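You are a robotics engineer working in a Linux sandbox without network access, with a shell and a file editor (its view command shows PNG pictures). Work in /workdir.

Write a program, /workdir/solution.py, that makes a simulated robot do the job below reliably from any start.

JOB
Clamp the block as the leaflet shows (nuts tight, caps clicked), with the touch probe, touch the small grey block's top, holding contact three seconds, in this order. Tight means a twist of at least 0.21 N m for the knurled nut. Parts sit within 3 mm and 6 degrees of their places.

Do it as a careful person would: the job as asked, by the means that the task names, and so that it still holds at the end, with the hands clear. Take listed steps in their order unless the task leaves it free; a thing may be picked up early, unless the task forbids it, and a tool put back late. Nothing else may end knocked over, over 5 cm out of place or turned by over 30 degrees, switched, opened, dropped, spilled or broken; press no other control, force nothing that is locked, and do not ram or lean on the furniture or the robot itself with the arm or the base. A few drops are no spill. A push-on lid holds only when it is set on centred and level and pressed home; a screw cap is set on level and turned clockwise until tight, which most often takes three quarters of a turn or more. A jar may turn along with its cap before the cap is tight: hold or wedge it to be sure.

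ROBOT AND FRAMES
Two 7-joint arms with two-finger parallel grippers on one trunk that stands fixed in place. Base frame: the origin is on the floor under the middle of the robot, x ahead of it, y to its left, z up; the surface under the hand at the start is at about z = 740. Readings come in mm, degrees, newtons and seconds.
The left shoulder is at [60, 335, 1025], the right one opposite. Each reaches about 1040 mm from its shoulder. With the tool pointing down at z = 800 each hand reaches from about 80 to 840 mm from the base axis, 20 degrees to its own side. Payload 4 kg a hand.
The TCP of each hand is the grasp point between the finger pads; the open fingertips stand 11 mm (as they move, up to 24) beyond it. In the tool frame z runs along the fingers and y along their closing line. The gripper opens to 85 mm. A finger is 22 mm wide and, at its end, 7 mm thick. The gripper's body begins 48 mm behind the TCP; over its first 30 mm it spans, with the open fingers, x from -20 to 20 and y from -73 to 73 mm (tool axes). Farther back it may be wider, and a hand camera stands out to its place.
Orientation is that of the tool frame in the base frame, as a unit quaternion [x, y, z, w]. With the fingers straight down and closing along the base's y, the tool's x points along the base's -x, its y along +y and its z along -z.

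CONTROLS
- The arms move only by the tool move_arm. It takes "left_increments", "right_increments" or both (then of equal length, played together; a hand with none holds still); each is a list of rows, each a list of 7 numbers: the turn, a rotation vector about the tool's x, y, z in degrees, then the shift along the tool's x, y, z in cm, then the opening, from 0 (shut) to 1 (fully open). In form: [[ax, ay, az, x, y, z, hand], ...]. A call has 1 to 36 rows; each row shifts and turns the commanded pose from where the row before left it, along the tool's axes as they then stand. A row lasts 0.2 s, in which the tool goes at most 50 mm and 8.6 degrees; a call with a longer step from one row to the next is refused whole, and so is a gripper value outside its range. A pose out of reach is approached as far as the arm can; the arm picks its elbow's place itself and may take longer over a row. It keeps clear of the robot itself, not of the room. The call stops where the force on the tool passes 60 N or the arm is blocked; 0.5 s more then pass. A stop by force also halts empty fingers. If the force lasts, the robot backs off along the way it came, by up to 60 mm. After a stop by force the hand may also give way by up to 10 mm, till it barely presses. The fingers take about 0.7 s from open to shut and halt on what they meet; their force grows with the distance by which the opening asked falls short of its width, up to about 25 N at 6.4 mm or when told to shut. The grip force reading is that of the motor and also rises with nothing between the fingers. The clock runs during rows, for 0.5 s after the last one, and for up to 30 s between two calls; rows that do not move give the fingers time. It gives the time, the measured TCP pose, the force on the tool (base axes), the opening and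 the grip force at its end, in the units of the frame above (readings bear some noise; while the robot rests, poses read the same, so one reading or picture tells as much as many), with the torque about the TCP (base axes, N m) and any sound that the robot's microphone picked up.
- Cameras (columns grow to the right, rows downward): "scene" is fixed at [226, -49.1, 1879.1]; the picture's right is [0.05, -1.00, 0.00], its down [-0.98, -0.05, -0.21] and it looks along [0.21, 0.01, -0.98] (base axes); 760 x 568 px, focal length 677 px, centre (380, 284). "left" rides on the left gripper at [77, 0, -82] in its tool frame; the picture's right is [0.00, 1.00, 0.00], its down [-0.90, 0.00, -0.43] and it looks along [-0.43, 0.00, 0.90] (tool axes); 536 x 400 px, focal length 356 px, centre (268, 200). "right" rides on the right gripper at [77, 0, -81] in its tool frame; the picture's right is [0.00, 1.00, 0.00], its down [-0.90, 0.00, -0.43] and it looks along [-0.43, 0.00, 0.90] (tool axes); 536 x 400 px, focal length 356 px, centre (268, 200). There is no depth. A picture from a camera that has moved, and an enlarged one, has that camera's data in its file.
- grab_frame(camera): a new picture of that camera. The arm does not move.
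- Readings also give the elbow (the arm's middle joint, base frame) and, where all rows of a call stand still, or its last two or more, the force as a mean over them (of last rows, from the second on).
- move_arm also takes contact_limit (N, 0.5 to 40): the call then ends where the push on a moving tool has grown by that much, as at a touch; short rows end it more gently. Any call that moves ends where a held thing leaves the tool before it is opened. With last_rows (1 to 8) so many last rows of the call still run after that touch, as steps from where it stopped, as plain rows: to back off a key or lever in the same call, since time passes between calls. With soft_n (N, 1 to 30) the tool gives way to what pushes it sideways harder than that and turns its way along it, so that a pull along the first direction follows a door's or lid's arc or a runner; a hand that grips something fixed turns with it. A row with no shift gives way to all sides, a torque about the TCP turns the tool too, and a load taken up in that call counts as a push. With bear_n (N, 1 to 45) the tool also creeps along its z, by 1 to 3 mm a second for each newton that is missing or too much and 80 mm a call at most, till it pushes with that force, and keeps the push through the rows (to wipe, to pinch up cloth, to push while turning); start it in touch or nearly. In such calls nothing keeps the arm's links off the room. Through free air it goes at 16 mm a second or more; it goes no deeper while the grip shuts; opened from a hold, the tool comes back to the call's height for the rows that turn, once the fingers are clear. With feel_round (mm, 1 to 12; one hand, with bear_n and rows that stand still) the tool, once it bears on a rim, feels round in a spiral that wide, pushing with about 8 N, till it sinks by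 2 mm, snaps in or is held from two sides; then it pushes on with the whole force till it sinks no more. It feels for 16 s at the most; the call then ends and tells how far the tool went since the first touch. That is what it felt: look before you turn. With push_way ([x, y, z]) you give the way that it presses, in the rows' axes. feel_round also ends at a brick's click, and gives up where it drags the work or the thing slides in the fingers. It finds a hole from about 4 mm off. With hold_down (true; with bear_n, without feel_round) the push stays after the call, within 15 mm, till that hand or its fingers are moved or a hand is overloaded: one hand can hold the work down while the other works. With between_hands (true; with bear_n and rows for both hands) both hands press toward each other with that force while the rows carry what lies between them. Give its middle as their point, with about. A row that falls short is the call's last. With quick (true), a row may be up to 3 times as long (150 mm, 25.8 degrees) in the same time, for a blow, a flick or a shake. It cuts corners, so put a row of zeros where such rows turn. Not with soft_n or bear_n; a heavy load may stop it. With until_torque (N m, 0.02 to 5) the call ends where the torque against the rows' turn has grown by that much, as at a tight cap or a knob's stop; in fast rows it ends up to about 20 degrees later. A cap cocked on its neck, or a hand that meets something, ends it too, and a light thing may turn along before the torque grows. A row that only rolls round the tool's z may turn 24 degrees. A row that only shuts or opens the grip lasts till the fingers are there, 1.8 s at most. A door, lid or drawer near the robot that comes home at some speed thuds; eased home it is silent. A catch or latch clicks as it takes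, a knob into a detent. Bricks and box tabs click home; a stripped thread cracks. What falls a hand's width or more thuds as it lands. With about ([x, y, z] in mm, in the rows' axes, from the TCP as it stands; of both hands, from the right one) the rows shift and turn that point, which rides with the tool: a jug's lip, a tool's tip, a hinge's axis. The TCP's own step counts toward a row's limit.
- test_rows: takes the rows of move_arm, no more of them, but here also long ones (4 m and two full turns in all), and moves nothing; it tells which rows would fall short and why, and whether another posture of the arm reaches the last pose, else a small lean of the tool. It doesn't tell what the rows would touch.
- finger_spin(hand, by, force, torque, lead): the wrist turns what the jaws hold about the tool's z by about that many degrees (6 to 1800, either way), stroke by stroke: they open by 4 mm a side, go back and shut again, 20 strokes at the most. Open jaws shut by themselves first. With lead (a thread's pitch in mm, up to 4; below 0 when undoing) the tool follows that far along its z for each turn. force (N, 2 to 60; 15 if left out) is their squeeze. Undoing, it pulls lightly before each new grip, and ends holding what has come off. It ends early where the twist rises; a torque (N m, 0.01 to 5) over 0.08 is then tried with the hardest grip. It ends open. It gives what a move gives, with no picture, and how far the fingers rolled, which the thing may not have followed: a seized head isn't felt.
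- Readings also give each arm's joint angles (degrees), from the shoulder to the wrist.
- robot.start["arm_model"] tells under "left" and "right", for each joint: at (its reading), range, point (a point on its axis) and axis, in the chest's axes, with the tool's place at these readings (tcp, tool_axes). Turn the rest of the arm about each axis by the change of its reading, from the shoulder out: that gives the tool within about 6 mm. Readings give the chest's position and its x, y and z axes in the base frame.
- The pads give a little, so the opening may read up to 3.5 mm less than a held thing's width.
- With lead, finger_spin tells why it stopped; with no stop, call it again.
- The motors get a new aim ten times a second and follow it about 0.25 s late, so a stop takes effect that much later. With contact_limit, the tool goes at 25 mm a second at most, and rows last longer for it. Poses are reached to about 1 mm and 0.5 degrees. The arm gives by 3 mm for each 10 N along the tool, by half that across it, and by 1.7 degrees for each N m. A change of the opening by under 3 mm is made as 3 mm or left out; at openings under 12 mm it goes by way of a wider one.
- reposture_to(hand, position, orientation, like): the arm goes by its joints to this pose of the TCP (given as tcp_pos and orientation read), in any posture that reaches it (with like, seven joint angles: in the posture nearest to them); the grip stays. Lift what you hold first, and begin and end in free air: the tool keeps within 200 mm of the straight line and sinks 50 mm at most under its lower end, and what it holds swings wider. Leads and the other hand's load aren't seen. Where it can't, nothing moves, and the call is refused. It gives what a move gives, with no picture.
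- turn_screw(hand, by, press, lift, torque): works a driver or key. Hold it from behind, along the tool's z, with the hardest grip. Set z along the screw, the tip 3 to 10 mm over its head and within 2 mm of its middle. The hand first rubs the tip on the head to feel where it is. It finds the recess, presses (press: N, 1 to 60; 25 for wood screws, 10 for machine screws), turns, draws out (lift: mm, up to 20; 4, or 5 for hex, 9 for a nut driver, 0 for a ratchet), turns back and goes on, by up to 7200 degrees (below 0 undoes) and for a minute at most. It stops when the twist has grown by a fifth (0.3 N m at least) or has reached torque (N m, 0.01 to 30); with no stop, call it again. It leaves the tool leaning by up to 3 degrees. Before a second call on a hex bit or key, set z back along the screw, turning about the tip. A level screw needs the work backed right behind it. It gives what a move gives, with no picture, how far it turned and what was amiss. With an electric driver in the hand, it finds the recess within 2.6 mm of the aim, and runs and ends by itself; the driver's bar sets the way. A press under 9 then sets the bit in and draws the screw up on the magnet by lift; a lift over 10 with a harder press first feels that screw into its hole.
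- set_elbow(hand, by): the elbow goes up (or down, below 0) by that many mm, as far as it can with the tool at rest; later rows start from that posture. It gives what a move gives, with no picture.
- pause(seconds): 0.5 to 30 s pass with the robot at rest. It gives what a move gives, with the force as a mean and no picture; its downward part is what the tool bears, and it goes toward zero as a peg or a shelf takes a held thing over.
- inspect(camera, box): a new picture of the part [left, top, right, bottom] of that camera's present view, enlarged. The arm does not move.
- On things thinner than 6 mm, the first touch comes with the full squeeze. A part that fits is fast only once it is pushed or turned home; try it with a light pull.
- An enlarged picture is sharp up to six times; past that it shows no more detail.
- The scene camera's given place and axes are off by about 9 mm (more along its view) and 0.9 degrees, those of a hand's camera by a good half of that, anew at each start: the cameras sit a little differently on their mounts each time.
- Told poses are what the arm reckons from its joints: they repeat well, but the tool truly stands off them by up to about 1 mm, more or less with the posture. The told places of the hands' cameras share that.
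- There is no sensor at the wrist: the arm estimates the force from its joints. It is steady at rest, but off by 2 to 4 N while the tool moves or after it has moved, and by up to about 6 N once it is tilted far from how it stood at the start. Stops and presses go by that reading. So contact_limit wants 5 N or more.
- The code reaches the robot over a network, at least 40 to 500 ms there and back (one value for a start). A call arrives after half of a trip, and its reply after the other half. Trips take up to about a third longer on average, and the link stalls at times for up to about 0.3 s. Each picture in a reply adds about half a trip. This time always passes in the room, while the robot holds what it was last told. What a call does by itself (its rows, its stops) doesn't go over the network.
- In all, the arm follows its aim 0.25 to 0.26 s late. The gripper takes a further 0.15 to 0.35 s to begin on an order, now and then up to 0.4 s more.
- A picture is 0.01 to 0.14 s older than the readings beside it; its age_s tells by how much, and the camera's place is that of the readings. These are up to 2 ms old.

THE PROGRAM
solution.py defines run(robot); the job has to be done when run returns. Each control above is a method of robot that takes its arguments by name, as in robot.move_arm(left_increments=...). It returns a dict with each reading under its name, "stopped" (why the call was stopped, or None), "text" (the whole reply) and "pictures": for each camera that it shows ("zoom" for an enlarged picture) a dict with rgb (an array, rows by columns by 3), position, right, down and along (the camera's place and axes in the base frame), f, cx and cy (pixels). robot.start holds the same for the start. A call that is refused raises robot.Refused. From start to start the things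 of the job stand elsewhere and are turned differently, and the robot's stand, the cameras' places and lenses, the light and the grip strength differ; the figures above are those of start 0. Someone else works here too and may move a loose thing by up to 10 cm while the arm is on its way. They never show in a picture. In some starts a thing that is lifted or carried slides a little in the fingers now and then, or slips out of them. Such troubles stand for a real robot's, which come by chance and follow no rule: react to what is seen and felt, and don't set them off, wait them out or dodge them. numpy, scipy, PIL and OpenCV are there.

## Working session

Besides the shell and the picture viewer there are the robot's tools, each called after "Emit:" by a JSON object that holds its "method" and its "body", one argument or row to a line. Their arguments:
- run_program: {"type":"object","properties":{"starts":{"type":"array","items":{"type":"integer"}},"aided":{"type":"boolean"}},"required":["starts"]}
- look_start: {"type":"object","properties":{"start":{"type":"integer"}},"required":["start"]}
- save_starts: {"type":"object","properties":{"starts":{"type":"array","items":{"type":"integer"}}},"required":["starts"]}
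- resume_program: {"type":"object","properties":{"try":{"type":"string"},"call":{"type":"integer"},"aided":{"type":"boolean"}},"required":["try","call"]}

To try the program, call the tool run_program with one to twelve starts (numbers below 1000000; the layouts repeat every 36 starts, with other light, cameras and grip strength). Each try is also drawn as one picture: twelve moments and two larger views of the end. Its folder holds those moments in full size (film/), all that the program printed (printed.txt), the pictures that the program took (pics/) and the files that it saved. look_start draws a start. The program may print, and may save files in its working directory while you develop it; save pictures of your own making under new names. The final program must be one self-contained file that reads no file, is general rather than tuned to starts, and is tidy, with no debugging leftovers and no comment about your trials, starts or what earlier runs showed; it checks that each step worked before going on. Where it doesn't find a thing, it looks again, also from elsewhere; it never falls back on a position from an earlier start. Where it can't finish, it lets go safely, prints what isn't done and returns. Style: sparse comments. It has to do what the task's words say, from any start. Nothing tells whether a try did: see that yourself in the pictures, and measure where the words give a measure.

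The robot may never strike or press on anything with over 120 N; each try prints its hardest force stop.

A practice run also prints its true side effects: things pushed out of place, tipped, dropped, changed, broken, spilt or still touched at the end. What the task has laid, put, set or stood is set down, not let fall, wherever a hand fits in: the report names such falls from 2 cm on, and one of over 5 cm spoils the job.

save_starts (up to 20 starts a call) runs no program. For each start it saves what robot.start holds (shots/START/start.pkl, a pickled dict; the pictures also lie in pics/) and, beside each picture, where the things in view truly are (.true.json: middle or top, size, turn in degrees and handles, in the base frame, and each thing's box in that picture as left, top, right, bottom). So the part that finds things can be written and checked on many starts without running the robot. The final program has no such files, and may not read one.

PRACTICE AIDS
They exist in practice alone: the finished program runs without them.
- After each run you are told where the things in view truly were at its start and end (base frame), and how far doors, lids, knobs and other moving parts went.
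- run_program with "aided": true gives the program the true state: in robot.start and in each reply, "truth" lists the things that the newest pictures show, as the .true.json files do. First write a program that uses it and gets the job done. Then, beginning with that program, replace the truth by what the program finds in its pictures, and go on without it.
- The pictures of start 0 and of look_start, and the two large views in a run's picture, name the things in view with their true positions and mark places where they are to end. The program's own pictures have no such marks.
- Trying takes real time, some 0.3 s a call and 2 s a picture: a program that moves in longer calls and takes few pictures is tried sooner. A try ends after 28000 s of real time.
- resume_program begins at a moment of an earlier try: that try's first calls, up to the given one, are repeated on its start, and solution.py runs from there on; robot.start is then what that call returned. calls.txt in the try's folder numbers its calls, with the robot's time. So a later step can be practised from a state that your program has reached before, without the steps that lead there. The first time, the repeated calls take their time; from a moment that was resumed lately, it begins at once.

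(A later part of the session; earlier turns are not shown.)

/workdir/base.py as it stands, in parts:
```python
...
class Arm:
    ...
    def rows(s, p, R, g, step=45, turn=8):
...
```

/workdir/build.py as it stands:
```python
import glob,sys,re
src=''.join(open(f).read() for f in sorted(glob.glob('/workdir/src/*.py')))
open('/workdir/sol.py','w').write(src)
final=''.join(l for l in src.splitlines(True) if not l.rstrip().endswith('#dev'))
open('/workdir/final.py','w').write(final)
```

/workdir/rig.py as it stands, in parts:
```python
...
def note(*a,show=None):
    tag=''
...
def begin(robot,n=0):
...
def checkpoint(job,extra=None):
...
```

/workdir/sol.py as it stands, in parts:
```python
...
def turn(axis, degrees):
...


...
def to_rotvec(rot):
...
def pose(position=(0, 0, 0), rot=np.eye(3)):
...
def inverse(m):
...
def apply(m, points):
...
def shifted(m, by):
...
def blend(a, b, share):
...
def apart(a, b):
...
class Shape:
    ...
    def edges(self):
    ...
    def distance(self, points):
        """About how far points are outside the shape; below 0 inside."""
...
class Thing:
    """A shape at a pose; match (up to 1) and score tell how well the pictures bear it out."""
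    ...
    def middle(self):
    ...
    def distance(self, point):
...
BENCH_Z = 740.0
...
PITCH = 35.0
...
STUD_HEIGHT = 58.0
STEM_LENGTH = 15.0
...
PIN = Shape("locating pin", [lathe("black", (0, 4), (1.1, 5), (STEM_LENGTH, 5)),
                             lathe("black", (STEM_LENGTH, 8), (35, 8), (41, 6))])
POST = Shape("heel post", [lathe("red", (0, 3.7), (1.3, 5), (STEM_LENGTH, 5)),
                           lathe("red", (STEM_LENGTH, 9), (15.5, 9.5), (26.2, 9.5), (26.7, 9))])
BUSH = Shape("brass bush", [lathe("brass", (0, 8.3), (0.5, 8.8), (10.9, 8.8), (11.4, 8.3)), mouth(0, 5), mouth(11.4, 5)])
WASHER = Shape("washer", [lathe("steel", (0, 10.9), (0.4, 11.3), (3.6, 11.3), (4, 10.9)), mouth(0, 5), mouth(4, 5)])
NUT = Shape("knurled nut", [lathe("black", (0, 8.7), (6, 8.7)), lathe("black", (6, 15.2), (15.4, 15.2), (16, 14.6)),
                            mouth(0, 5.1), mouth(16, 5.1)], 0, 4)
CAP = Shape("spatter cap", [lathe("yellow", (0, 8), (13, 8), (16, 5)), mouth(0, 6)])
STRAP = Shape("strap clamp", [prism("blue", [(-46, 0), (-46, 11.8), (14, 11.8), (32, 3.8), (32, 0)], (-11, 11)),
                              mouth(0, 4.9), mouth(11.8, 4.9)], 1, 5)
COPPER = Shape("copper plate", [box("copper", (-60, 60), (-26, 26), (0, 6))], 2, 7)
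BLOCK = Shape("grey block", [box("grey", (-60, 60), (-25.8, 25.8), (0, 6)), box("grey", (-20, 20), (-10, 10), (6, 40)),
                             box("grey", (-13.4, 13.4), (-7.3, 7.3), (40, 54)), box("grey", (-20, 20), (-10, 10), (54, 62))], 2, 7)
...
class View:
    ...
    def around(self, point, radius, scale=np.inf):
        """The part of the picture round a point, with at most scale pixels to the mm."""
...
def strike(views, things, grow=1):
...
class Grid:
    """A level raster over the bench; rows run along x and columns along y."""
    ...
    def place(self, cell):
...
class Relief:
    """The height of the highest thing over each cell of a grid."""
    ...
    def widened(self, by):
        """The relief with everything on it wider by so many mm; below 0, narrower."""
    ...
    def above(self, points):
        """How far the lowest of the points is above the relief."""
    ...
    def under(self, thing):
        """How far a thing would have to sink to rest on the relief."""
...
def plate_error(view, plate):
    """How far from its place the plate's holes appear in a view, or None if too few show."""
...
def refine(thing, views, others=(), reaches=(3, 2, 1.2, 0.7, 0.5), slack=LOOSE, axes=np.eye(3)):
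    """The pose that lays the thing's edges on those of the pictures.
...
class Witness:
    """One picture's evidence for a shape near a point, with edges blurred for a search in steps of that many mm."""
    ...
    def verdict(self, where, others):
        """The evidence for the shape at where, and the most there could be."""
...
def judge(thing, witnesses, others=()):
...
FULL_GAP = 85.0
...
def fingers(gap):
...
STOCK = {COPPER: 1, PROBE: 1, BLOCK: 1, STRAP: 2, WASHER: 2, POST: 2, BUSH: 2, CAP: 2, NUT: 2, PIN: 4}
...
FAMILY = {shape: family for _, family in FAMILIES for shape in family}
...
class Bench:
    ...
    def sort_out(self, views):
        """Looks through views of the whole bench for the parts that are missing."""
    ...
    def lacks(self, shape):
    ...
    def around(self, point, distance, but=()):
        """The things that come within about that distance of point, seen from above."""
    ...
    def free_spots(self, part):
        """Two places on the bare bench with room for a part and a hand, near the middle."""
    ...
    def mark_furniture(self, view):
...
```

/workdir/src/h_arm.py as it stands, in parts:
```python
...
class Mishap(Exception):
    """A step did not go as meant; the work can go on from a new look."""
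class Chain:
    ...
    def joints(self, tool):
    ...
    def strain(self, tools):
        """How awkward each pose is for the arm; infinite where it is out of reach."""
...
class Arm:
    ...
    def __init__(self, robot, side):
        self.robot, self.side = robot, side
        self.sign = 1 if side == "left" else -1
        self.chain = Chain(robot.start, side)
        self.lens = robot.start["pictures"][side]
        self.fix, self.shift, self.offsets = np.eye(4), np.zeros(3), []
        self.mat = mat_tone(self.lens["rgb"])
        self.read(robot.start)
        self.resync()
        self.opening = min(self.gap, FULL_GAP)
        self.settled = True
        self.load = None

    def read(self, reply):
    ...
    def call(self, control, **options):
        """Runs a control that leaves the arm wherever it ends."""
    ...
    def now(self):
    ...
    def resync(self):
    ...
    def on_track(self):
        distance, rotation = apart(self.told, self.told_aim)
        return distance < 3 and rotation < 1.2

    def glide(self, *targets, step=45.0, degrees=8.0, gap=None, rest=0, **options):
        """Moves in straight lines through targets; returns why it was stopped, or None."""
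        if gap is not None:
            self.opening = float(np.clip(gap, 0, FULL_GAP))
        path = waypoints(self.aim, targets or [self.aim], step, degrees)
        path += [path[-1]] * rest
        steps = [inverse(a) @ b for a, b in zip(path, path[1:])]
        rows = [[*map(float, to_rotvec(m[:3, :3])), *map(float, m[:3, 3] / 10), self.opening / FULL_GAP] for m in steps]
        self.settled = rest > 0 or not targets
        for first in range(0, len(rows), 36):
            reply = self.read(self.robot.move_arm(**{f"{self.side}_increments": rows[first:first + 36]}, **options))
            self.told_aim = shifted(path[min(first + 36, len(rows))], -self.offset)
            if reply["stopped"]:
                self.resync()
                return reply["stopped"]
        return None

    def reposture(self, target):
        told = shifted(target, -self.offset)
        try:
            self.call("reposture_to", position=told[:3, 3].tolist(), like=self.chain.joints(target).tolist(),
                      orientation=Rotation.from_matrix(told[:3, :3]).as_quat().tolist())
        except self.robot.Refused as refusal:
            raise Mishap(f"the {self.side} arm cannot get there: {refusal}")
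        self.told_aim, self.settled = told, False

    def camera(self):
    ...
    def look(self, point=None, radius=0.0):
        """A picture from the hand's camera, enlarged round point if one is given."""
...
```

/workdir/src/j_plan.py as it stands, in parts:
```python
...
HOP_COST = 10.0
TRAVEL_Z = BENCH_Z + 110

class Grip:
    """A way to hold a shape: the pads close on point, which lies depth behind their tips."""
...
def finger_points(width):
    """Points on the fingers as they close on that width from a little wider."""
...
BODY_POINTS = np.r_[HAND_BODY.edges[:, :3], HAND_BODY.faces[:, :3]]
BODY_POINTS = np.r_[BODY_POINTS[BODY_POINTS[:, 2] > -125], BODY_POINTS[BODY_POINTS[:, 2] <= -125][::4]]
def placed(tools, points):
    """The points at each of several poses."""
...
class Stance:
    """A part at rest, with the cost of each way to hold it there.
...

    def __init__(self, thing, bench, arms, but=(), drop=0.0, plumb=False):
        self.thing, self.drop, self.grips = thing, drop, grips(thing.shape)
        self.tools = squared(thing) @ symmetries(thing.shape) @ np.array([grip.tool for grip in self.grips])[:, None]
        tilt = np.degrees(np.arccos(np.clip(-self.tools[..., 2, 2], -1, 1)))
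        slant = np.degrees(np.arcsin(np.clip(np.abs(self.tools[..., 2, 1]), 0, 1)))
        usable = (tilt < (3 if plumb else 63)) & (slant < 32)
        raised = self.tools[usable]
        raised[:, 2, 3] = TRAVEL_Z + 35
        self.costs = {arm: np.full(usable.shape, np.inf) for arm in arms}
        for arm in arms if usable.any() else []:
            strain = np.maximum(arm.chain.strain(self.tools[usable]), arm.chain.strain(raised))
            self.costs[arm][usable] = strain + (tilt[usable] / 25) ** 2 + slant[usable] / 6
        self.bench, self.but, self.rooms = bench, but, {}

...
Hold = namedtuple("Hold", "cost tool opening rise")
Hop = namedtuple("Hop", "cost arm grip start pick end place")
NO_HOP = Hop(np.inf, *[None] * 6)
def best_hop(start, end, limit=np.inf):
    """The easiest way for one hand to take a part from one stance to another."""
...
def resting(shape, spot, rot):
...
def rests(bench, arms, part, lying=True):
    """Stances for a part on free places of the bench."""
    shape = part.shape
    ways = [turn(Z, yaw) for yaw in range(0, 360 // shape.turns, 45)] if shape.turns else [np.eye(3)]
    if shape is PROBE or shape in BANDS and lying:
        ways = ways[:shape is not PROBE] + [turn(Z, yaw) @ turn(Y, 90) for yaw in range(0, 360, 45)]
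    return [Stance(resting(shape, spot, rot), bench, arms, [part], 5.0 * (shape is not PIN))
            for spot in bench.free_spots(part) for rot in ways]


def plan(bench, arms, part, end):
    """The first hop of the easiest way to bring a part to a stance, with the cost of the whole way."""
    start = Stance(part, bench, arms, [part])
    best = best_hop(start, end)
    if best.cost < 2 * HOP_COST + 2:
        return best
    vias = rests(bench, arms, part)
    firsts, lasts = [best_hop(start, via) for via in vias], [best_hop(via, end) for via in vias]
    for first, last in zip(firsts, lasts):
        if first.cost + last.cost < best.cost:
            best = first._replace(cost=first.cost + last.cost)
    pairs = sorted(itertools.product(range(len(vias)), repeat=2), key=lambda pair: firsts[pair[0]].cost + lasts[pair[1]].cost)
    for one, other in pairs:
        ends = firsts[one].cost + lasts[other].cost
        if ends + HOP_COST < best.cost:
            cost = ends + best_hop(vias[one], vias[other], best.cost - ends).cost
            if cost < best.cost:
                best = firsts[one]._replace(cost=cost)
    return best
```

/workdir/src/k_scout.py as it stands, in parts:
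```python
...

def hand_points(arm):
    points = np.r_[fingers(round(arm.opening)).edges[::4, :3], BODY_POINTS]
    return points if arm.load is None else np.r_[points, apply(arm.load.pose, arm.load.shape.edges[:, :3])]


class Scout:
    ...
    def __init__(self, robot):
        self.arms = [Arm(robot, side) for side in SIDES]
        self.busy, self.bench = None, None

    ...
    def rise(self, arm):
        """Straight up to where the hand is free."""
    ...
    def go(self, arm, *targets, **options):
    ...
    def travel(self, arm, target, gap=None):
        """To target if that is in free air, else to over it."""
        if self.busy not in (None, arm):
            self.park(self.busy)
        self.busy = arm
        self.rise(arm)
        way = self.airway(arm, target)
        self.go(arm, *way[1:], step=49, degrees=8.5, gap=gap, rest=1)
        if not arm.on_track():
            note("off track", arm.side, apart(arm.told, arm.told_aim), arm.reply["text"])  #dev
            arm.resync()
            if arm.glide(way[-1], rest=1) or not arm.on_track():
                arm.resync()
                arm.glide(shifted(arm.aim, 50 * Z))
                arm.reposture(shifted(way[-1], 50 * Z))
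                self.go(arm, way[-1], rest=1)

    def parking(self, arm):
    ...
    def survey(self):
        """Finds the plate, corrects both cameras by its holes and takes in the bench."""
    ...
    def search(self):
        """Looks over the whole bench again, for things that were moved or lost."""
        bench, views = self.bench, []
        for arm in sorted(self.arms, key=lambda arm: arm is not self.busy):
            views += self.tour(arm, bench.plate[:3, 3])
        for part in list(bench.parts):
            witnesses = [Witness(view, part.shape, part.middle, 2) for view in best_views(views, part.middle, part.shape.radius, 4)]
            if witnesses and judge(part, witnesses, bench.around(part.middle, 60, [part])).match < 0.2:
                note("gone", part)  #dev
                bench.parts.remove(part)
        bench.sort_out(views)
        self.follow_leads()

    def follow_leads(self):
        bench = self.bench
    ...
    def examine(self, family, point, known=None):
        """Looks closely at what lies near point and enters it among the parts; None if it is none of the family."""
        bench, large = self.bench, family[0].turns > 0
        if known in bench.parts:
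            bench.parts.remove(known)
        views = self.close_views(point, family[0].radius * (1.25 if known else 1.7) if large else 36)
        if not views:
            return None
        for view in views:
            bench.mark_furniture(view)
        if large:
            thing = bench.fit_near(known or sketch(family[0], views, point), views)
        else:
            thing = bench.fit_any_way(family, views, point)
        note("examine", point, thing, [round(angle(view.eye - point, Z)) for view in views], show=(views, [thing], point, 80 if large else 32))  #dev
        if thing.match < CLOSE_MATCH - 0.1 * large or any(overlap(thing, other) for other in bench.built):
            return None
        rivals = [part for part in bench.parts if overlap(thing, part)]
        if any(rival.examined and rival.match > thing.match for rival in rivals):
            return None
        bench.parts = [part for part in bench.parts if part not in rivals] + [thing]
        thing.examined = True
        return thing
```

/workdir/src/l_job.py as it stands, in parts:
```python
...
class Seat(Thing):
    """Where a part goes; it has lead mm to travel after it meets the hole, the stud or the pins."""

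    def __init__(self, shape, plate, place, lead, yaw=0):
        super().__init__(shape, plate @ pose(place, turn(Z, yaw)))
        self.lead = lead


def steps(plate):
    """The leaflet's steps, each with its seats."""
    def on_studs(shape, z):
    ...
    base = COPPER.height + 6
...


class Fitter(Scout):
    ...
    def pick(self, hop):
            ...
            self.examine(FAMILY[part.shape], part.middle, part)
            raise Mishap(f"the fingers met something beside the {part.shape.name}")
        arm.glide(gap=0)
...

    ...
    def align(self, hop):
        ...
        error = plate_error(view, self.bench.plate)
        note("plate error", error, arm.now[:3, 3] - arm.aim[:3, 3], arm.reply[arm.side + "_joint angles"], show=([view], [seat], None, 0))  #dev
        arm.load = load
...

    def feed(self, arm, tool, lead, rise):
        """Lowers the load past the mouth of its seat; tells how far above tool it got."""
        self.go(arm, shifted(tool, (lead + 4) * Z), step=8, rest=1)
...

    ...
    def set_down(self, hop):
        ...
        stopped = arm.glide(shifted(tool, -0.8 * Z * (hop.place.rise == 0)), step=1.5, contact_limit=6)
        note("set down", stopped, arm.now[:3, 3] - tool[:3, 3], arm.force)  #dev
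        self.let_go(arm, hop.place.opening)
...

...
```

View /workdir/runs/014_start1/film.png

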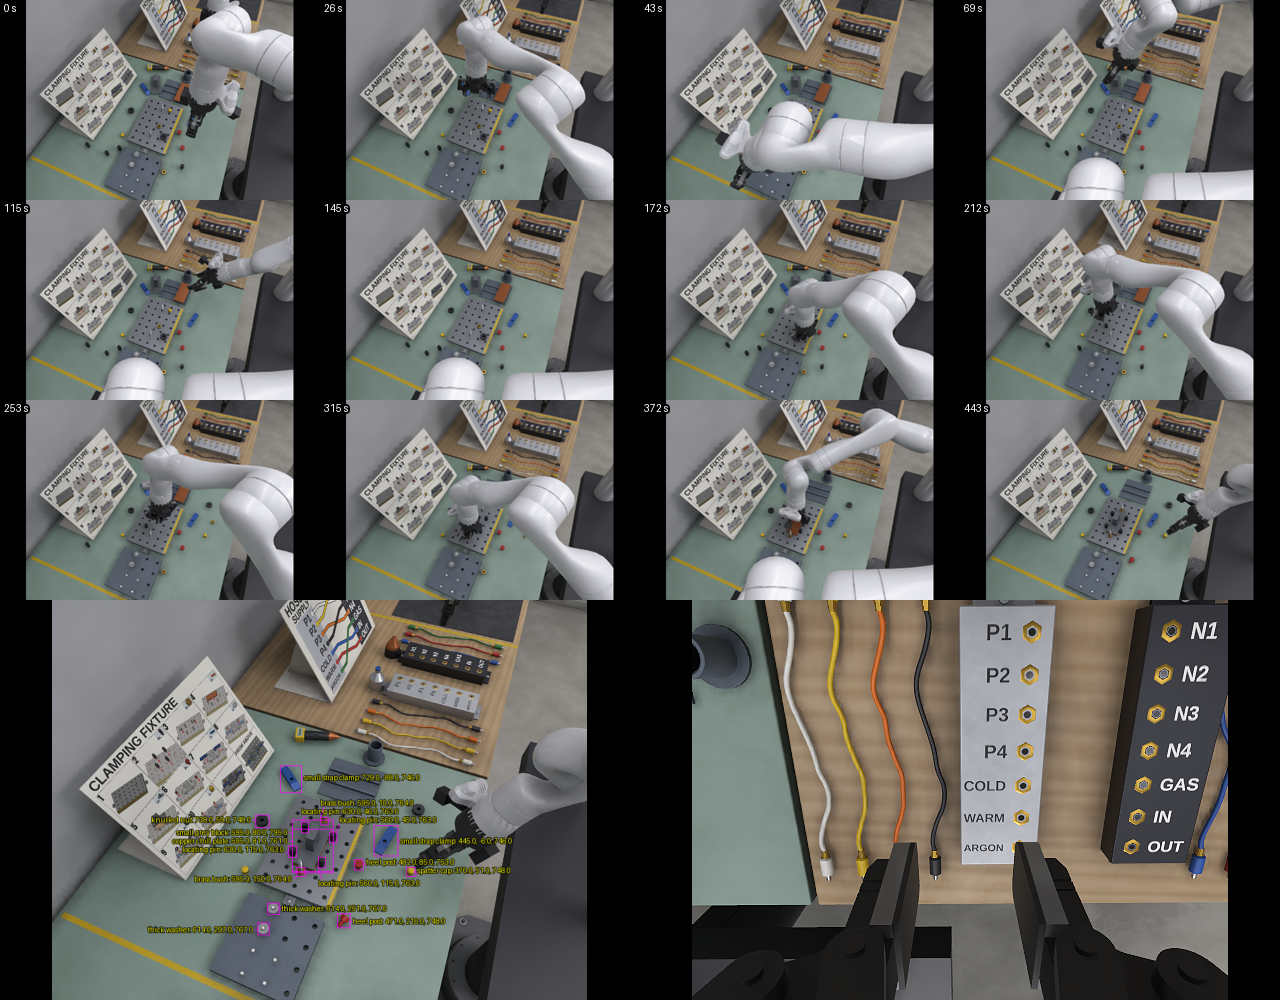

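```bash
cd /workdir; python3 - <<'E'
s=open('/workdir/src/h_arm.py').read()
a=s.index("        self.settled = rest > 0 or not targets"); b=s.index("    def reposture")
s=s[:a]+'''        self.settled = rest > 0 or not targets
        for first in range(0, len(rows), 36):
            reply = self.read(self.robot.move_arm(**{f"{self.side}_increments": rows[first:first + 36]}, **options))
            self.told_aim = shifted(path[min(first + 36, len(rows))], -self.offset)
            if reply["stopped"]:
                self.resync()
                return reply["stopped"]
        if "bear_n" in options:
            self.resync()
        elif rest and not options:
            self.missed = apart(self.told, self.told_aim)
            self.told_aim = blend(self.told_aim, self.told, 0.7 if self.on_track() else 1.0)
        return None

'''+s[b:]
s=s.replace('''        distance, rotation = apart(self.told, self.told_aim)
        return distance < 3 and rotation < 1.2''','''        return self.missed[0] < 6 and self.missed[1] < 1.5''')
s=s.replace("        self.settled = True\n        self.load = None","        self.settled, self.missed, self.load = True, (0, 0), None")
s=s.replace("        self.told_aim, self.settled = told, False\n","        self.settled = False\n")
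open('/workdir/src/h_arm.py','w').write(s)

s=open('/workdir/src/k_scout.py').read()
s=s.replace('''            note("off track", arm.side, apart(arm.told, arm.told_aim), arm.reply["text"])  #dev
            arm.resync()
            if arm.glide(way[-1], rest=1) or not arm.on_track():
                arm.resync()
                arm.glide(shifted(arm.aim, 50 * Z))
                arm.reposture(shifted(way[-1], 50 * Z))
                self.go(arm, way[-1], rest=1)
''','''            note("off track", arm.side, arm.missed, arm.reply["text"].splitlines()[-3:], arm.reply[arm.side + "_joint angles"], arm.chain.joints(way[-1]))  #dev
            self.go(arm, way[-1], rest=1)
        if not arm.on_track():
            self.go(arm, shifted(arm.aim, 60 * Z))
            arm.reposture(shifted(way[-1], 60 * Z))
            self.go(arm, way[-1], rest=1)
''')
s=s.replace("        self.busy, self.bench = None, None","        self.busy, self.bench, self.stale = None, None, False")
s=s.replace("        bench.sort_out(views)\n        self.follow_leads()","        bench.sort_out(views)\n        self.follow_leads()\n        self.stale = False\n        note(\"search\", bench.parts, {s.name: bench.lacks(s) for s in STOCK if bench.lacks(s)})  #dev")
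s=s.replace('''        if known in bench.parts:
            bench.parts.remove(known)
''','''        if known in bench.parts:
            bench.parts.remove(known)
        stale, self.stale = self.stale, self.stale or known is not None
''')
s=s.replace("        thing.examined = True\n","        thing.examined, self.stale = True, stale\n")
open('/workdir/src/k_scout.py','w').write(s)

s=open('/workdir/src/j_plan.py').read()
s=s.replace("but=(), drop=0.0, plumb=False","but=(), drop=1.0, plumb=False")
s=s.replace("5.0 * (shape is not PIN))","1.0 if shape is PIN or shape.turns else 5.0)")
s=s.replace("def plan(bench, arms, part, end):","def plan(bench, arms, part, end, but=()):").replace('''    start = Stance(part, bench, arms, [part])
    best = best_hop(start, end)
    if best.cost < 2 * HOP_COST + 2:
        return best
''','''    start = Stance(part, bench, arms, [part, *but])
    best = best_hop(start, end)
    if best.cost < 2 * HOP_COST + 2:
        return best
''')
s=s.replace("TRAVEL_Z = BENCH_Z + 110","TRAVEL_Z = BENCH_Z + 80")
s=s.replace("raised[:, 2, 3] = TRAVEL_Z + 35","raised[:, 2, 3] = np.maximum(raised[:, 2, 3] + 60, TRAVEL_Z + 45)")
open('/workdir/src/j_plan.py','w').write(s)
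E
cat > src/l_hands.py <<'E'


# ---------------------------------------------------------------- handling parts

class Handler(Scout):
    """Takes parts up and sets them down."""

    def doubt(self, arm, part, reason):
        """Backs away from a part that is not as it seemed and looks at it anew."""
        self.rise(arm)
        self.examine(FAMILY[part.shape], part.middle, part)
        raise Mishap(f"{part.shape.name}: {reason}")

    def sight(self, arm, part):
        """The part as the hand's camera sees it from above."""
        view = arm.look(part.middle, part.shape.radius + 12)
        self.bench.mark_furniture(view)
        others = self.bench.around(part.middle, 60, [part])
        seen = refine(part, [view], others, slack=(5, 5, 0, 0, 0, 5 if part.shape.turns or part.tilt > 10 else 0))
        judge(seen, [Witness(view, part.shape, seen.middle, 2)], others)
        note("sight", seen, seen.middle - part.middle, show=([view], [seen], part.middle, part.shape.radius + 10))  #dev
        if seen.match < 0.25 or np.linalg.norm(seen.middle - part.middle) > 4:
            self.doubt(arm, part, "not where it was")
        return seen

    def pick(self, hop):
        arm, part = hop.arm, hop.start
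        self.travel(arm, hop.pick.tool, hop.pick.opening)
        seen = self.sight(arm, part)
        ideal = seen.pose @ inverse(part.pose) @ hop.pick.tool
        tool = shifted(ideal, hop.pick.rise * Z)
        over = max(seen.corners[:, 2].max() - apply(tool, finger_points(hop.grip.width))[:, 2].min(), 0)
        self.go(arm, shifted(tool, (over + 6) * Z), step=25, rest=1)
        stopped = arm.glide(tool, step=4, contact_limit=9)
        note("down", stopped, arm.now[:3, 3] - tool[:3, 3], arm.force)  #dev
        if stopped and arm.now[2, 3] > tool[2, 3] + 1.5:
            self.doubt(arm, part, "the fingers met something")
        arm.glide(gap=0)
        note("shut", arm.gap, hop.grip.width, arm.now[:3, 3] - tool[:3, 3], arm.force)  #dev
        if abs(arm.gap - hop.grip.width + 1) > 3:
            arm.glide(gap=hop.pick.opening)
            self.doubt(arm, part, "the fingers did not close on it")
        self.bench.parts.remove(part)
        arm.load = Thing(part.shape, shifted(inverse(hop.grip.tool), apply(inverse(arm.now), ideal[:3, 3]) * (1, 0, 1)))
        self.go(arm, shifted(arm.aim, 20 * Z), step=6)

    def check_load(self, arm):
        """Measures how the part sits between the pads, where it may have slid."""
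        shape, axes = arm.load.shape, arm.now[:3, :3]
        held = Thing(shape, arm.now @ arm.load.pose)
        if arm.gap < 5:
            raise Mishap(f"{shape.name}: no longer in the hand")
        view = arm.look(held.middle, shape.radius + 14)
        witness = Witness(view, shape, held.middle, 25)
        seen = judge(refine(held, [view], slack=(1.5, 0.4, 0.7, 0.3, 1.0, 0.3), axes=axes), [witness])
        rough = Witness(view, shape, held.middle, 25, 1.5)
        slides = np.arange(2, 24, 1.0)[:, None] * -Z
        guesses = [pose(held.middle + slide, turn(axes[:, 1], lean)) @ shifted(held.pose, -held.middle)
                   for slide in [0 * Z, *slides] for lean in ((0, -8, 8, -16, 16) if shape.turns else (0,))]
        slid = Thing(shape, max(guesses, key=lambda where: rough.verdict(where, ())[0]))
        slid = judge(refine(slid, [view], slack=(1.0, 0.4, 4, 0.3, 3.0, 0.3), axes=axes), [witness])
        best = slid if slid.score > seen.score + 0.15 * abs(seen.score) else seen
        load = Thing(shape, inverse(arm.now) @ best.pose)
        note("load", round(seen.match, 2), round(slid.match, 2), load.middle - arm.load.middle, to_rotvec(load.pose[:3, :3] @ arm.load.pose[:3, :3].T), arm.gap, show=([view], [best], held.middle, held.shape.radius + 12))  #dev
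        if best.match > 0.2:
            arm.load = load
        return best.match > 0.2

    def let_go(self, arm, opening):
        arm.glide(gap=opening)
        arm.load = None
        self.go(arm, shifted(arm.aim, 15 * Z), step=6)
        self.rise(arm)

    def set_down(self, hop):
        """Puts the load on the bench, and enters it among the parts as it then lies."""
        arm, goal = hop.arm, hop.place.tool @ inverse(hop.grip.tool)
        self.travel(arm, hop.place.tool)
        known = self.check_load(arm)
        tool = goal @ inverse(arm.load.pose)
        floor = shifted(hop.place.tool, hop.place.rise * Z)
        tool = shifted(tool, max(floor[2, 3] - tool[2, 3], -0.8) * Z)
        self.go(arm, shifted(tool, (10 if known else 30) * Z), step=25, rest=1)
        stopped = arm.glide(tool, step=1.5, contact_limit=6)
        note("set down", stopped, arm.now[:3, 3] - tool[:3, 3], arm.force)  #dev
        self.let_go(arm, hop.place.opening)
        self.bench.parts.append(hop.end)
        if not known or hop.end.tilt > 10 or hop.place.rise > 2:
            return self.examine(FAMILY[hop.end.shape], hop.end.middle, hop.end)
        return hop.end

    def drop_off(self, arm):
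        """Sets down what the hand still holds, at a free place, as it is held."""
        held = Thing(arm.load.shape, arm.now @ arm.load.pose)
        spots = self.bench.free_spots(held)
        things = [resting(held.shape, spot, turn(Z, yaw) @ held.pose[:3, :3]) for spot in spots for yaw in range(0, 360, 30)]
        tools = [thing.pose @ inverse(arm.load.pose) for thing in things]
        relief = self.bench.relief(np.r_[spots[0], BENCH_Z], 500, 4.0).widened(6)
        rises = np.maximum(1 - relief.above(placed(np.array(tools), hand_points(arm, arm.gap + 10))), 0)
        best = np.argmin(arm.chain.strain(tools) + rises)
        grip = Grip(np.zeros(3), 0, arm.gap)
        grip.tool = inverse(arm.load.pose)
        self.set_down(Hop(0, arm, grip, None, None, things[best], Hold(0, tools[best], arm.gap + 10, rises[best])))

    def recover(self):
        """After a mishap: an empty hand in free air."""
        arm = self.busy
        if arm and arm.load:
            arm.glide()
            if arm.gap > 5:
                self.rise(arm)
                self.drop_off(arm)
            else:
                arm.load, self.stale = None, True
        if arm:
            self.rise(arm)

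    def move(self, hop):
        note("hop", hop)  #dev
        self.pick(hop)
        return self.set_down(hop)

    def covers(self, part):
        """The loose parts that lie over a part."""
        grid = Grid(part.middle[:2] - 80, part.middle[:2] + 80, 1.0)
        return [other for other in self.bench.around(part.middle, part.shape.radius, [part]) if other in self.bench.parts
                and other.middle[2] > part.middle[2] and Relief([other], grid).widened(-1.5).under(part) < -3]

    def put_aside(self, part):
        """One move toward having a part on a free place of the bench."""
        for cover in self.covers(part):
            return self.put_aside(cover)
        start = Stance(part, self.bench, self.arms, [part])
        hops = [best_hop(start, rest) for rest in rests(self.bench, self.arms, part)]
        hop = min(hops, key=lambda hop: hop.cost + 5 * (hop.arm is not None and hop.end.tilt > 10), default=NO_HOP)
        if hop is NO_HOP:
            return self.make_way([part])
        self.move(hop)

    def make_way(self, parts):
        """Moves what keeps the hand from one of the parts."""
        for part in parts:
            for cover in self.covers(part):
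                return self.put_aside(cover)
        for part in parts:
            near = [other for other in self.bench.around(part.middle, 50, [part]) if other in self.bench.parts]
            for other in sorted(near, key=lambda other: other.distance(part.middle)):
                start = Stance(other, self.bench, self.arms, [other])
                if not self.covers(other) and any(best_hop(start, rest).arm for rest in rests(self.bench, self.arms, other)):
                    return self.put_aside(other)
        self.examine(FAMILY[parts[0].shape], parts[0].middle, parts[0])
        raise Mishap(f"{parts[0].shape.name}: no grip fits")

    def next_hop(self, shape, stance):
        """The first hop that brings a part of this shape toward stance(part); None if the way had to be cleared first."""
        if self.stale or not any(part.shape is shape for part in self.bench.parts):
            self.search()
        parts = [part for part in self.bench.parts if part.shape is shape]
        if not parts:
            raise Mishap(f"{shape.name}: not found")
        hops = [plan(self.bench, self.arms, part, stance(part)) for part in parts if not self.covers(part)]
        hop = min(hops, key=lambda hop: hop.cost + 2 * (hop.arm is not self.busy), default=NO_HOP)
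        return self.make_way(parts) if hop is NO_HOP else hop
E
cat > src/m_job.py <<'E'


# ---------------------------------------------------------------- the job

THREAD_PITCH = 1.25
NUT_TORQUE = 0.3


class Seat(Thing):
    """Where a part goes; it has lead mm to travel after it meets the hole, the stud or the pins."""

    def __init__(self, shape, plate, place, lead, yaw=0):
        super().__init__(shape, plate @ pose(place, turn(Z, yaw)))
        self.lead = lead


def steps(plate):
    """The leaflet's steps, each with its seats."""
    def on_studs(shape, z):
        return [Seat(shape, plate, (0, 2 * PITCH * way, z), STUD_HEIGHT - z, -90 * way) for way in (1, -1)]
    base = COPPER.height + 6
    washer = base + STRAP.height
    return [[Seat(PIN, plate, (x, y, -STEM_LENGTH), STEM_LENGTH) for x in (PITCH, -PITCH) for y in (PITCH, -PITCH)],
            on_studs(BUSH, 0),
            [Seat(COPPER, plate, (0, 0, 0), PIN.height - STEM_LENGTH, 90)],
            [Seat(BLOCK, plate, (0, 0, COPPER.height), PIN.height - STEM_LENGTH - COPPER.height, 90)],
            [Seat(POST, plate, (0, 3 * PITCH * way, -STEM_LENGTH), STEM_LENGTH) for way in (1, -1)],
            on_studs(STRAP, base), on_studs(WASHER, washer), on_studs(NUT, washer + WASHER.height),
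            on_studs(CAP, washer + WASHER.height + NUT.height)]


class Fitter(Handler):
    """Builds the fixture."""

    def in_the_way(self, seat):
        """Loose parts on the plate that must go before this seat is filled; pins and bushes may wait for their turn."""
        found = []
        for part in self.bench.parts:
            corners = apply(inverse(self.bench.plate), part.corners)
            on_plate = np.any((np.abs(corners[:, :2]) < (88, 123)).all(1))
            waits = part.shape in (PIN, BUSH) and np.linalg.norm((part.middle - seat.middle)[:2]) > 14 + part.shape.radius
            if on_plate and not waits:
                found.append(part)
        return found

    def align(self, hop):
        """Brings the load over its seat; gives the tool pose that would seat it."""
        arm, seat = hop.arm, hop.end
        goal = hop.place.tool @ inverse(hop.grip.tool)
        self.go(arm, shifted(goal @ inverse(arm.load.pose), (seat.lead + 20) * Z), step=25, rest=1)
        if not self.check_load(arm):
            raise Mishap(f"{seat.shape.name}: not as it should be in the hand")
        view = arm.look()
        strike([view], self.bench.around(seat.middle, 200, self.bench.furniture[:1]) + [Thing(seat.shape, arm.now @ arm.load.pose)])
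        error = plate_error(view, self.bench.plate)
        note("plate error", error, arm.missed, arm.reply[arm.side + "_joint angles"])  #dev
        return shifted(goal, 0 if error is None else error) @ inverse(arm.load.pose)

    def feed(self, arm, tool, lead, rise):
        """Lowers the load past the mouth of its seat; tells how far above tool it got."""
        self.go(arm, shifted(tool, (lead + 5) * Z), step=6, rest=1)
        note("over", arm.now[:3, 3] - tool[:3, 3], arm.force)  #dev
        stages = ((lead - 4, 1.4, 7), (rise + 3, 3, 9), (rise or -1.5, 1, 7))
        for height, step, limit in stages:
            stopped = arm.glide(shifted(tool, height * Z), step=step, contact_limit=limit)
            note("feed", stopped, arm.now[:3, 3] - tool[:3, 3], arm.force)  #dev
            if stopped:
                break
        return arm.now[2, 3] - tool[2, 3]

    def confirm(self, arm, seat):
        view = arm.look(seat.middle, seat.shape.radius + 12)
        others = self.bench.around(seat.middle, 60)
        seen = refine(seat, [view], others, slack=(0.6, 0.6, 3, 0, 0, 3))
        judge(seen, [Witness(view, seat.shape, seen.middle, 2)], others)
        note("confirm", seen, seen.middle - seat.middle, show=([view], [seen], seat.middle, seat.shape.radius + 10))  #dev

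    def tighten(self, arm, seat, tool):
        for _ in range(10):
            reply = arm.call("finger_spin", by=1800, lead=THREAD_PITCH, torque=NUT_TORQUE)
            note("spin", arm.now[:3, 3] - tool[:3, 3], arm.gap, arm.force, arm.torque, reply["stopped"], reply["text"].splitlines()[16:], arm.reply[arm.side + "_joint angles"])  #dev
            view = arm.look(seat.middle + 15 * Z, 40)
            note("nut", show=([view], [Thing(NUT, arm.now @ arm.load.pose)], seat.middle + 15 * Z, 35))  #dev
            if reply["stopped"] or arm.now[2, 3] < tool[2, 3] - 2:
                break

    def fit(self, seat):
        """One move toward filling a seat; True once it is filled."""
        shape = seat.shape
        if self.stale:
            self.search()
        for part in self.in_the_way(seat):
            return self.put_aside(part)
        drop = 8.0 if shape in (PIN, POST) else 1.0
        hop = self.next_hop(shape, lambda part: Stance(seat, self.bench, self.arms, [part], drop, shape in (BUSH, WASHER, NUT, CAP)))
        if not hop or hop.end is not seat:
            return hop and self.move(hop) and False
        note("hop", hop)  #dev
        arm = hop.arm
        self.pick(hop)
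        self.travel(arm, hop.place.tool)
        tool = self.align(hop)
        short = self.feed(arm, tool, seat.lead, max(hop.place.tool[2, 3] + hop.place.rise - tool[2, 3], 0) * (hop.place.rise > 0))
        if shape is NUT:
            self.tighten(arm, seat, tool)
        if shape is CAP:
            for limit in (8, 8, 8):
                stopped = arm.glide(shifted(tool, -8 * Z), step=1, contact_limit=limit)
                note("press", stopped, arm.now[:3, 3] - tool[:3, 3], arm.force, arm.gap)  #dev
        self.let_go(arm, hop.place.opening)
        self.confirm(arm, seat)
        self.bench.built.append(seat)
        return True

    def persist(self, action, *arguments):
        """Repeats an action until it says that it is done."""
        mishaps = 0
        for _ in range(24):
            try:
                if mishaps:
                    self.recover()
                if action(*arguments):
                    return
            except Mishap as mishap:
                note("MISHAP", mishap)  #dev
                mishaps += 1
                if mishaps > 7:
                    raise
        raise Mishap("no headway")
E
rm src/l_job.py
python3 - <<'E'
s=open('/workdir/src/k_scout.py').read()
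s=s.replace('''def hand_points(arm):
    points = np.r_[fingers(round(arm.opening)).edges[::4, :3], BODY_POINTS]
    return points if arm.load is None else np.r_[points, apply(arm.load.pose, arm.load.shape.edges[:, :3])]
''','''def hand_points(arm, gap=None):
    """Points on the hand at some opening, or as it is with its load."""
    points = np.r_[fingers(round(gap or min(arm.gap, 30))).edges[::3, :3], fingers(FULL_GAP).corners[:0 if gap else None], BODY_POINTS]
    return points if gap or not arm.load else np.r_[points, apply(arm.load.pose, arm.load.shape.edges[:, :3])]
''')
open('/workdir/src/k_scout.py','w').write(s)
E
cat > solution.py <<'E'
import sys; sys.path.insert(0,'/workdir')
from rig import *
def run(robot):
    robot=begin(robot)
    try:
        job=Fitter(robot); job.survey(); checkpoint(job)
        for step in steps(job.bench.plate):
            for seat in step: job.persist(job.fit,seat)
            checkpoint(job)
    except Exception: print(traceback.format_exc())
E
python3 build.py; python3 t18.py 0 | tail -3
```

```text
0.5s 14.7 left grip 0 c2.9 <washer [563.5, 150.9, 767.1] t0 h-101 m0.73> (c0.8 yaw-14 tilt0 open34 rise0.0) -> <washer [544.7, -90.3, 784.3] t0 h0 m1.00> (c1.0 yaw-45 tilt0 open34 rise0.0)
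0.2s 10.0 left grip 0 c0.0 <nut [374.4, 42.7, 748.1] t0 h-156 m0.79> (c0.0 yaw-45 tilt0 open42 rise0.0) -> <nut [544.5, 49.7, 794.3] t0 h0 m1.00> (c0.0 yaw-30 tilt0 open42 rise0.0)
0.1s 10.0 right grip 0 c0.0 <nut [688.9, -63.3, 748.1] t0 h-50 m0.77> (c0.0 yaw29 tilt0 open42 rise0.0) -> <nut [544.7, -90.3, 794.3] t0 h0 m1.00> (c0.0 yaw29 tilt0 open42 rise0.0)
```

Emit:
{"method": "run_program", "body": {
  "starts": [0,1,2,3,5,6]
}}

```text
start 0: the program ran to its end; ended at 1146 s after 809 calls; force stops 0; side effects: none; picture: runs/015_start0/film.png
truly, at the start (base frame, mm): locating pin middle [688.0, 126.0, 760.0], turned -99.0 degrees; locating pin middle [440.0, 7.0, 760.0], turned -17.0 degrees; locating pin middle [337.0, 303.0, 760.0], turned 54.0 degrees; locating pin middle [580.0, 85.0, 763.0], turned 92.0 degrees; copper chill plate middle [485.0, -238.0, 755.0], turned -90.0 degrees; small grey block middle [599.0, -339.0, 773.0], turned 158.0 degrees; heel post middle [637.0, 315.0, 753.0], turned 150.0 degrees; brass bush middle [530.0, -12.0, 764.0], turned -99.0 degrees; small strap clamp middle [335.0, -107.0, 746.0], turned 133.0 degrees; thick washer middle [564.0, 151.0, 767.0], turned 90.0 degrees; heel post middle [395.0, 366.0, 753.0], turned 62.0 degrees; brass bush middle [417.0, 284.0, 746.0], turned 148.0 degrees; small strap clamp middle [296.0, -300.0, 746.0], turned 3.0 degrees; thick washer middle [564.0, 197.0, 767.0], turned 90.0 degrees; knurled nut middle [689.0, -63.0, 748.0], turned -85.0 degrees; spatter cap middle [542.0, 35.0, 766.0], turned 143.0 degrees
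truly, at the end (base frame, mm): locating pin middle [580.0, 15.0, 763.0], turned -114.0 degrees; locating pin middle [510.0, 15.0, 763.0], turned -15.0 degrees; locating pin middle [510.0, -55.0, 763.0], turned 18.0 degrees; locating pin middle [580.0, -55.0, 763.0], turned 96.0 degrees; copper chill plate middle [546.0, -20.0, 761.0], turned -90.0 degrees; small grey block middle [545.0, -19.0, 795.0], turned -90.0 degrees; heel post middle [545.0, 85.0, 756.0], turned 44.0 degrees; brass bush middle [545.0, 50.0, 764.0], turned -102.0 degrees; small strap clamp middle [335.0, -107.0, 746.0], turned 133.0 degrees; thick washer middle [564.0, 151.0, 767.0], turned 90.0 degrees; heel post middle [491.0, 382.0, 750.0], turned 99.0 degrees; brass bush middle [545.0, -90.0, 764.0], turned 119.0 degrees; small strap clamp middle [296.0, -300.0, 746.0], turned 3.0 degrees; thick washer middle [564.0, 197.0, 767.0], turned 90.0 degrees; knurled nut middle [689.0, -63.0, 748.0], turned -85.0 degrees; spatter cap middle [326.0, -10.0, 748.0], turned 173.0 degrees

start 1: the program ran to its end; ended at 1484 s after 741 calls; force stops 0; side effects: fx cap1 is still touched; picture: runs/015_start1/film.png
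truly, at the start (base frame, mm): locating pin middle [695.0, 253.0, 760.0], turned 62.0 degrees; locating pin middle [732.0, 293.0, 760.0], turned -40.0 degrees; locating pin middle [421.0, 228.0, 760.0], turned 123.0 degrees; locating pin middle [828.0, 292.0, 760.0], turned 136.0 degrees; copper chill plate middle [540.0, -135.0, 755.0], turned -91.0 degrees; small grey block middle [690.0, -138.0, 773.0], turned 116.0 degrees; heel post middle [482.0, 85.0, 753.0], turned 85.0 degrees; brass bush middle [483.0, 271.0, 746.0], turned 148.0 degrees; small strap clamp middle [445.0, -6.0, 746.0], turned -101.0 degrees; thick washer middle [614.0, 251.0, 767.0], turned 90.0 degrees; heel post middle [446.0, 149.0, 753.0], turned 147.0 degrees; brass bush middle [577.0, 95.0, 764.0], turned -158.0 degrees; small strap clamp middle [729.0, -88.0, 746.0], turned -38.0 degrees; thick washer middle [614.0, 297.0, 767.0], turned 90.0 degrees; knurled nut middle [738.0, 59.0, 748.0], turned -111.0 degrees; spatter cap middle [561.0, -3.0, 766.0], turned -125.0 degrees
truly, at the end (base frame, mm): locating pin middle [631.0, 45.0, 764.0], turned 14.0 degrees; locating pin middle [630.0, 115.0, 763.0], turned -54.0 degrees; locating pin middle [560.0, 115.0, 763.0], turned 103.0 degrees; locating pin middle [560.0, 45.0, 763.0], turned 148.0 degrees; copper chill plate middle [596.0, 81.0, 761.0], turned -90.0 degrees; small grey block middle [597.0, 81.0, 795.0], turned -89.0 degrees; heel post middle [595.0, -25.0, 756.0], turned 25.0 degrees; small strap clamp middle [595.0, 158.0, 776.0], turned 91.0 degrees; thick washer middle [595.0, 10.0, 784.0], turned 47.0 degrees; heel post middle [595.0, 185.0, 756.0], turned 112.0 degrees; small strap clamp middle [595.0,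 3.0, 776.0], turned -93.0 degrees; thick washer middle [595.0, 150.0, 784.0], turned 108.0 degrees; knurled nut middle [595.0, 10.0, 794.0], turned -130.0 degrees; spatter cap middle [371.0, 51.0, 748.0], turned -110.0 degrees; knurled nut middle [595.0, 150.0, 794.0], turned 150.0 degrees; spatter cap middle [595.0, 151.0, 844.0], turned -167.0 degrees

start 2: the program ran to its end; ended at 1244 s after 597 calls; force stops 0; side effects: fx cap0 is still touched; picture: runs/015_start2/film.png
truly, at the start (base frame, mm): locating pin middle [455.0, 261.0, 760.0], turned 11.0 degrees; locating pin middle [490.0, 90.0, 760.0], turned -9.0 degrees; locating pin middle [700.0, 215.0, 760.0], turned -177.0 degrees; locating pin middle [437.0, 186.0, 760.0], turned -166.0 degrees; copper chill plate middle [603.0, -137.0, 755.0], turned -87.0 degrees; small grey block middle [476.0, -29.0, 771.0], turned 19.0 degrees; heel post middle [747.0, 18.0, 753.0], turned -126.0 degrees; brass bush middle [684.0, 136.0, 764.0], turned 49.0 degrees; small strap clamp middle [749.0, -200.0, 746.0], turned 124.0 degrees; thick washer middle [664.0, 251.0, 767.0], turned 90.0 degrees; heel post middle [470.0, 382.0, 753.0], turned -20.0 degrees; brass bush middle [531.0, 146.0, 746.0], turned -121.0 degrees; small strap clamp middle [770.0, -109.0, 746.0], turned 164.0 degrees; thick washer middle [664.0, 297.0, 767.0], turned 90.0 degrees; knurled nut middle [677.0, 38.0, 766.0], turned -154.0 degrees; spatter cap middle [497.0, 255.0, 748.0], turned -33.0 degrees
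truly, at the end (base frame, mm): locating pin middle [610.0, 45.0, 763.0], turned -4.0 degrees; locating pin middle [680.0, 115.0, 763.0], turned 6.0 degrees; locating pin middle [680.0, 45.0, 763.0], turned 146.0 degrees; locating pin middle [610.0, 115.0, 763.0], turned -151.0 degrees; copper chill plate middle [646.0, 81.0, 761.0], turned -90.0 degrees; small grey block middle [645.0, 80.0, 795.0], turned -90.0 degrees; heel post middle [645.0, -25.0, 756.0], turned -89.0 degrees; small strap clamp middle [646.0, 4.0, 776.0], turned -90.0 degrees; thick washer middle [645.0, 10.0, 784.0], turned 62.0 degrees; heel post middle [645.0, 185.0, 756.0], turned -95.0 degrees; brass bush middle [645.0, 10.0, 764.0], turned -137.0 degrees; small strap clamp middle [645.0, 158.0, 776.0], turned 90.0 degrees; thick washer middle [645.0, 150.0, 784.0], turned 86.0 degrees; knurled nut middle [645.0, 150.0, 794.0], turned 139.0 degrees; spatter cap middle [646.0, 150.0, 844.0], turned -88.0 degrees; knurled nut middle [645.0, 10.0, 794.0], turned -2.0 degrees

start 3: the program ran to its end; ended at 1269 s after 622 calls; force stops 0; side effects: fx cap0 is still touched; picture: runs/015_start3/film.png
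truly, at the start (base frame, mm): locating pin middle [488.0, 101.0, 760.0], turned 137.0 degrees; locating pin middle [447.0, 157.0, 760.0], turned -30.0 degrees; locating pin middle [542.0, -40.0, 760.0], turned -9.0 degrees; locating pin middle [398.0, 199.0, 760.0], turned -145.0 degrees; copper chill plate middle [600.0, -134.0, 755.0], turned -94.0 degrees; small grey block middle [741.0, -237.0, 771.0], turned -86.0 degrees; heel post middle [473.0, 258.0, 753.0], turned 92.0 degrees; brass bush middle [522.0, 180.0, 746.0], turned 13.0 degrees; small strap clamp middle [674.0, -241.0, 746.0], turned 5.0 degrees; thick washer middle [664.0, 251.0, 767.0], turned 90.0 degrees; heel post middle [448.0, 421.0, 753.0], turned -151.0 degrees; brass bush middle [783.0, 149.0, 746.0], turned 104.0 degrees; small strap clamp middle [467.0, 14.0, 746.0], turned 118.0 degrees; thick washer middle [664.0, 297.0, 767.0], turned 90.0 degrees; knurled nut middle [776.0, 366.0, 748.0], turned -40.0 degrees; spatter cap middle [780.0, 270.0, 748.0], turned 133.0 degrees
truly, at the end (base frame, mm): locating pin middle [680.0, 115.0, 763.0], turned 153.0 degrees; locating pin middle [680.0, 45.0, 763.0], turned -45.0 degrees; locating pin middle [610.0, 115.0, 763.0], turned 36.0 degrees; locating pin middle [610.0, 45.0, 763.0], turned -160.0 degrees; copper chill plate middle [645.0, 80.0, 761.0], turned -90.0 degrees; small grey block middle [645.0, 80.0, 795.0], turned -90.0 degrees; heel post middle [645.0, 185.0, 756.0], turned 46.0 degrees; brass bush middle [645.0, 150.0, 764.0], turned 13.0 degrees; small strap clamp middle [646.0, 3.0, 776.0], turned -90.0 degrees; thick washer middle [645.0, 11.0, 784.0], turned 63.0 degrees; brass bush middle [645.0, 10.0, 764.0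], turned 29.0 degrees; small strap clamp middle [645.0, 158.0, 776.0], turned 90.0 degrees; thick washer middle [645.0, 151.0, 784.0], turned 87.0 degrees; knurled nut middle [645.0, 10.0, 794.0], turned 165.0 degrees; spatter cap middle [645.0, 150.0, 844.0], turned -46.0 degrees; knurled nut middle [645.0, 150.0, 794.0], turned -121.0 degrees

start 5: the program ran to its end; ended at 1274 s after 597 calls; force stops 0; side effects: fx cap1 is still touched; picture: runs/015_start5/film.png
truly, at the start (base frame, mm): locating pin middle [366.0, 348.0, 760.0], turned -43.0 degrees; locating pin middle [670.0, 317.0, 760.0], turned -31.0 degrees; locating pin middle [408.0, 254.0, 760.0], turned -85.0 degrees; locating pin middle [712.0, 215.0, 760.0], turned 48.0 degrees; copper chill plate middle [535.0, -238.0, 755.0], turned -90.0 degrees; small grey block middle [464.0, -292.0, 771.0], turned -94.0 degrees; heel post middle [767.0, 253.0, 753.0], turned 165.0 degrees; brass bush middle [663.0, 183.0, 764.0], turned -37.0 degrees; small strap clamp middle [391.0, -59.0, 746.0], turned -157.0 degrees; thick washer middle [614.0, 151.0, 767.0], turned 90.0 degrees; heel post middle [473.0, 141.0, 753.0], turned -176.0 degrees; brass bush middle [473.0, 47.0, 746.0], turned -36.0 degrees; small strap clamp middle [763.0, -318.0, 746.0], turned 7.0 degrees; thick washer middle [614.0, 197.0, 767.0], turned 90.0 degrees; knurled nut middle [621.0, 34.0, 766.0], turned 136.0 degrees; spatter cap middle [534.0, 363.0, 748.0], turned -83.0 degrees
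truly, at the end (base frame, mm): locating pin middle [630.0, 15.0, 763.0], turned -62.0 degrees; locating pin middle [560.0, 15.0, 763.0], turned -115.0 degrees; locating pin middle [630.0, -55.0, 763.0], turned 17.0 degrees; copper chill plate middle [595.0, -19.0, 761.0], turned -90.0 degrees; small grey block middle [596.0, -20.0, 795.0], turned -90.0 degrees; small strap clamp middle [595.0, 58.0, 776.0], turned 89.0 degrees; thick washer middle [595.0, -89.0, 784.0], turned 63.0 degrees; small strap clamp middle [596.0, -96.0, 776.0], turned -90.0 degrees; thick washer middle [594.0, 50.0, 784.0], turned 60.0 degrees; knurled nut middle [595.0, 50.0, 794.0], turned 85.0 degrees; spatter cap middle [534.0, 363.0, 748.0], turned -83.0 degrees; knurled nut middle [595.0, -90.0, 794.0], turned -81.0 degrees; spatter cap middle [595.0, 50.0, 844.0], turned 143.0 degrees; touch probe middle [451.0, -39.0, 753.0], turned 4.0 degrees; yellow hose middle [462.0, -459.0, 744.0]; orange hose middle [462.0, -503.0, 744.0]

start 6: the program ran to its end; ended at 1905 s after 782 calls; force stops 0; side effects: fx cap0 is still touched; picture: runs/015_start6/film.png
truly, at the start (base frame, mm): locating pin middle [362.0, 248.0, 760.0], turned -28.0 degrees; locating pin middle [405.0, 207.0, 748.0], turned -116.0 degrees; locating pin middle [474.0, 480.0, 760.0], turned 62.0 degrees; locating pin middle [469.0, 417.0, 760.0], turned -1.0 degrees; copper chill plate middle [524.0, -138.0, 755.0], turned -92.0 degrees; small grey block middle [724.0, -190.0, 771.0], turned 161.0 degrees; heel post middle [686.0, 57.0, 753.0], turned -136.0 degrees; brass bush middle [563.0, 157.0, 764.0], turned -174.0 degrees; small strap clamp middle [668.0, -279.0, 746.0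], turned 36.0 degrees; thick washer middle [564.0, 251.0, 767.0], turned 90.0 degrees; heel post middle [320.0, 119.0, 753.0], turned -58.0 degrees; brass bush middle [427.0, 409.0, 746.0], turned -157.0 degrees; small strap clamp middle [359.0, -36.0, 746.0], turned 28.0 degrees; thick washer middle [564.0, 297.0, 767.0], turned 90.0 degrees; knurled nut middle [413.0, 458.0, 748.0], turned 98.0 degrees; spatter cap middle [558.0, 104.0, 766.0], turned 111.0 degrees
truly, at the end (base frame, mm): locating pin middle [510.0, 115.0, 763.0], turned 2.0 degrees; locating pin middle [510.0, 45.0, 763.0], turned 1.0 degrees; locating pin middle [580.0, 115.0, 763.0], turned 16.0 degrees; locating pin middle [580.0, 45.0, 763.0], turned -61.0 degrees; copper chill plate middle [545.0, 80.0, 761.0], turned -90.0 degrees; small grey block middle [544.0, 80.0, 795.0], turned -90.0 degrees; heel post middle [545.0, -25.0, 756.0], turned -100.0 degrees; brass bush middle [545.0, 10.0, 764.0], turned 127.0 degrees; small strap clamp middle [546.0, 3.0, 776.0], turned -91.0 degrees; thick washer middle [545.0, 10.0, 784.0], turned 63.0 degrees; heel post middle [545.0, 185.0, 756.0], turned -88.0 degrees; brass bush middle [545.0, 150.0, 764.0], turned 173.0 degrees; small strap clamp middle [544.0, 157.0, 776.0], turned 92.0 degrees; thick washer middle [545.0, 150.0, 784.0], turned 91.0 degrees; knurled nut middle [545.0, 10.0, 794.0], turned 0.0 degrees; spatter cap middle [544.0, 9.0, 844.0], turned 22.0 degrees
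```

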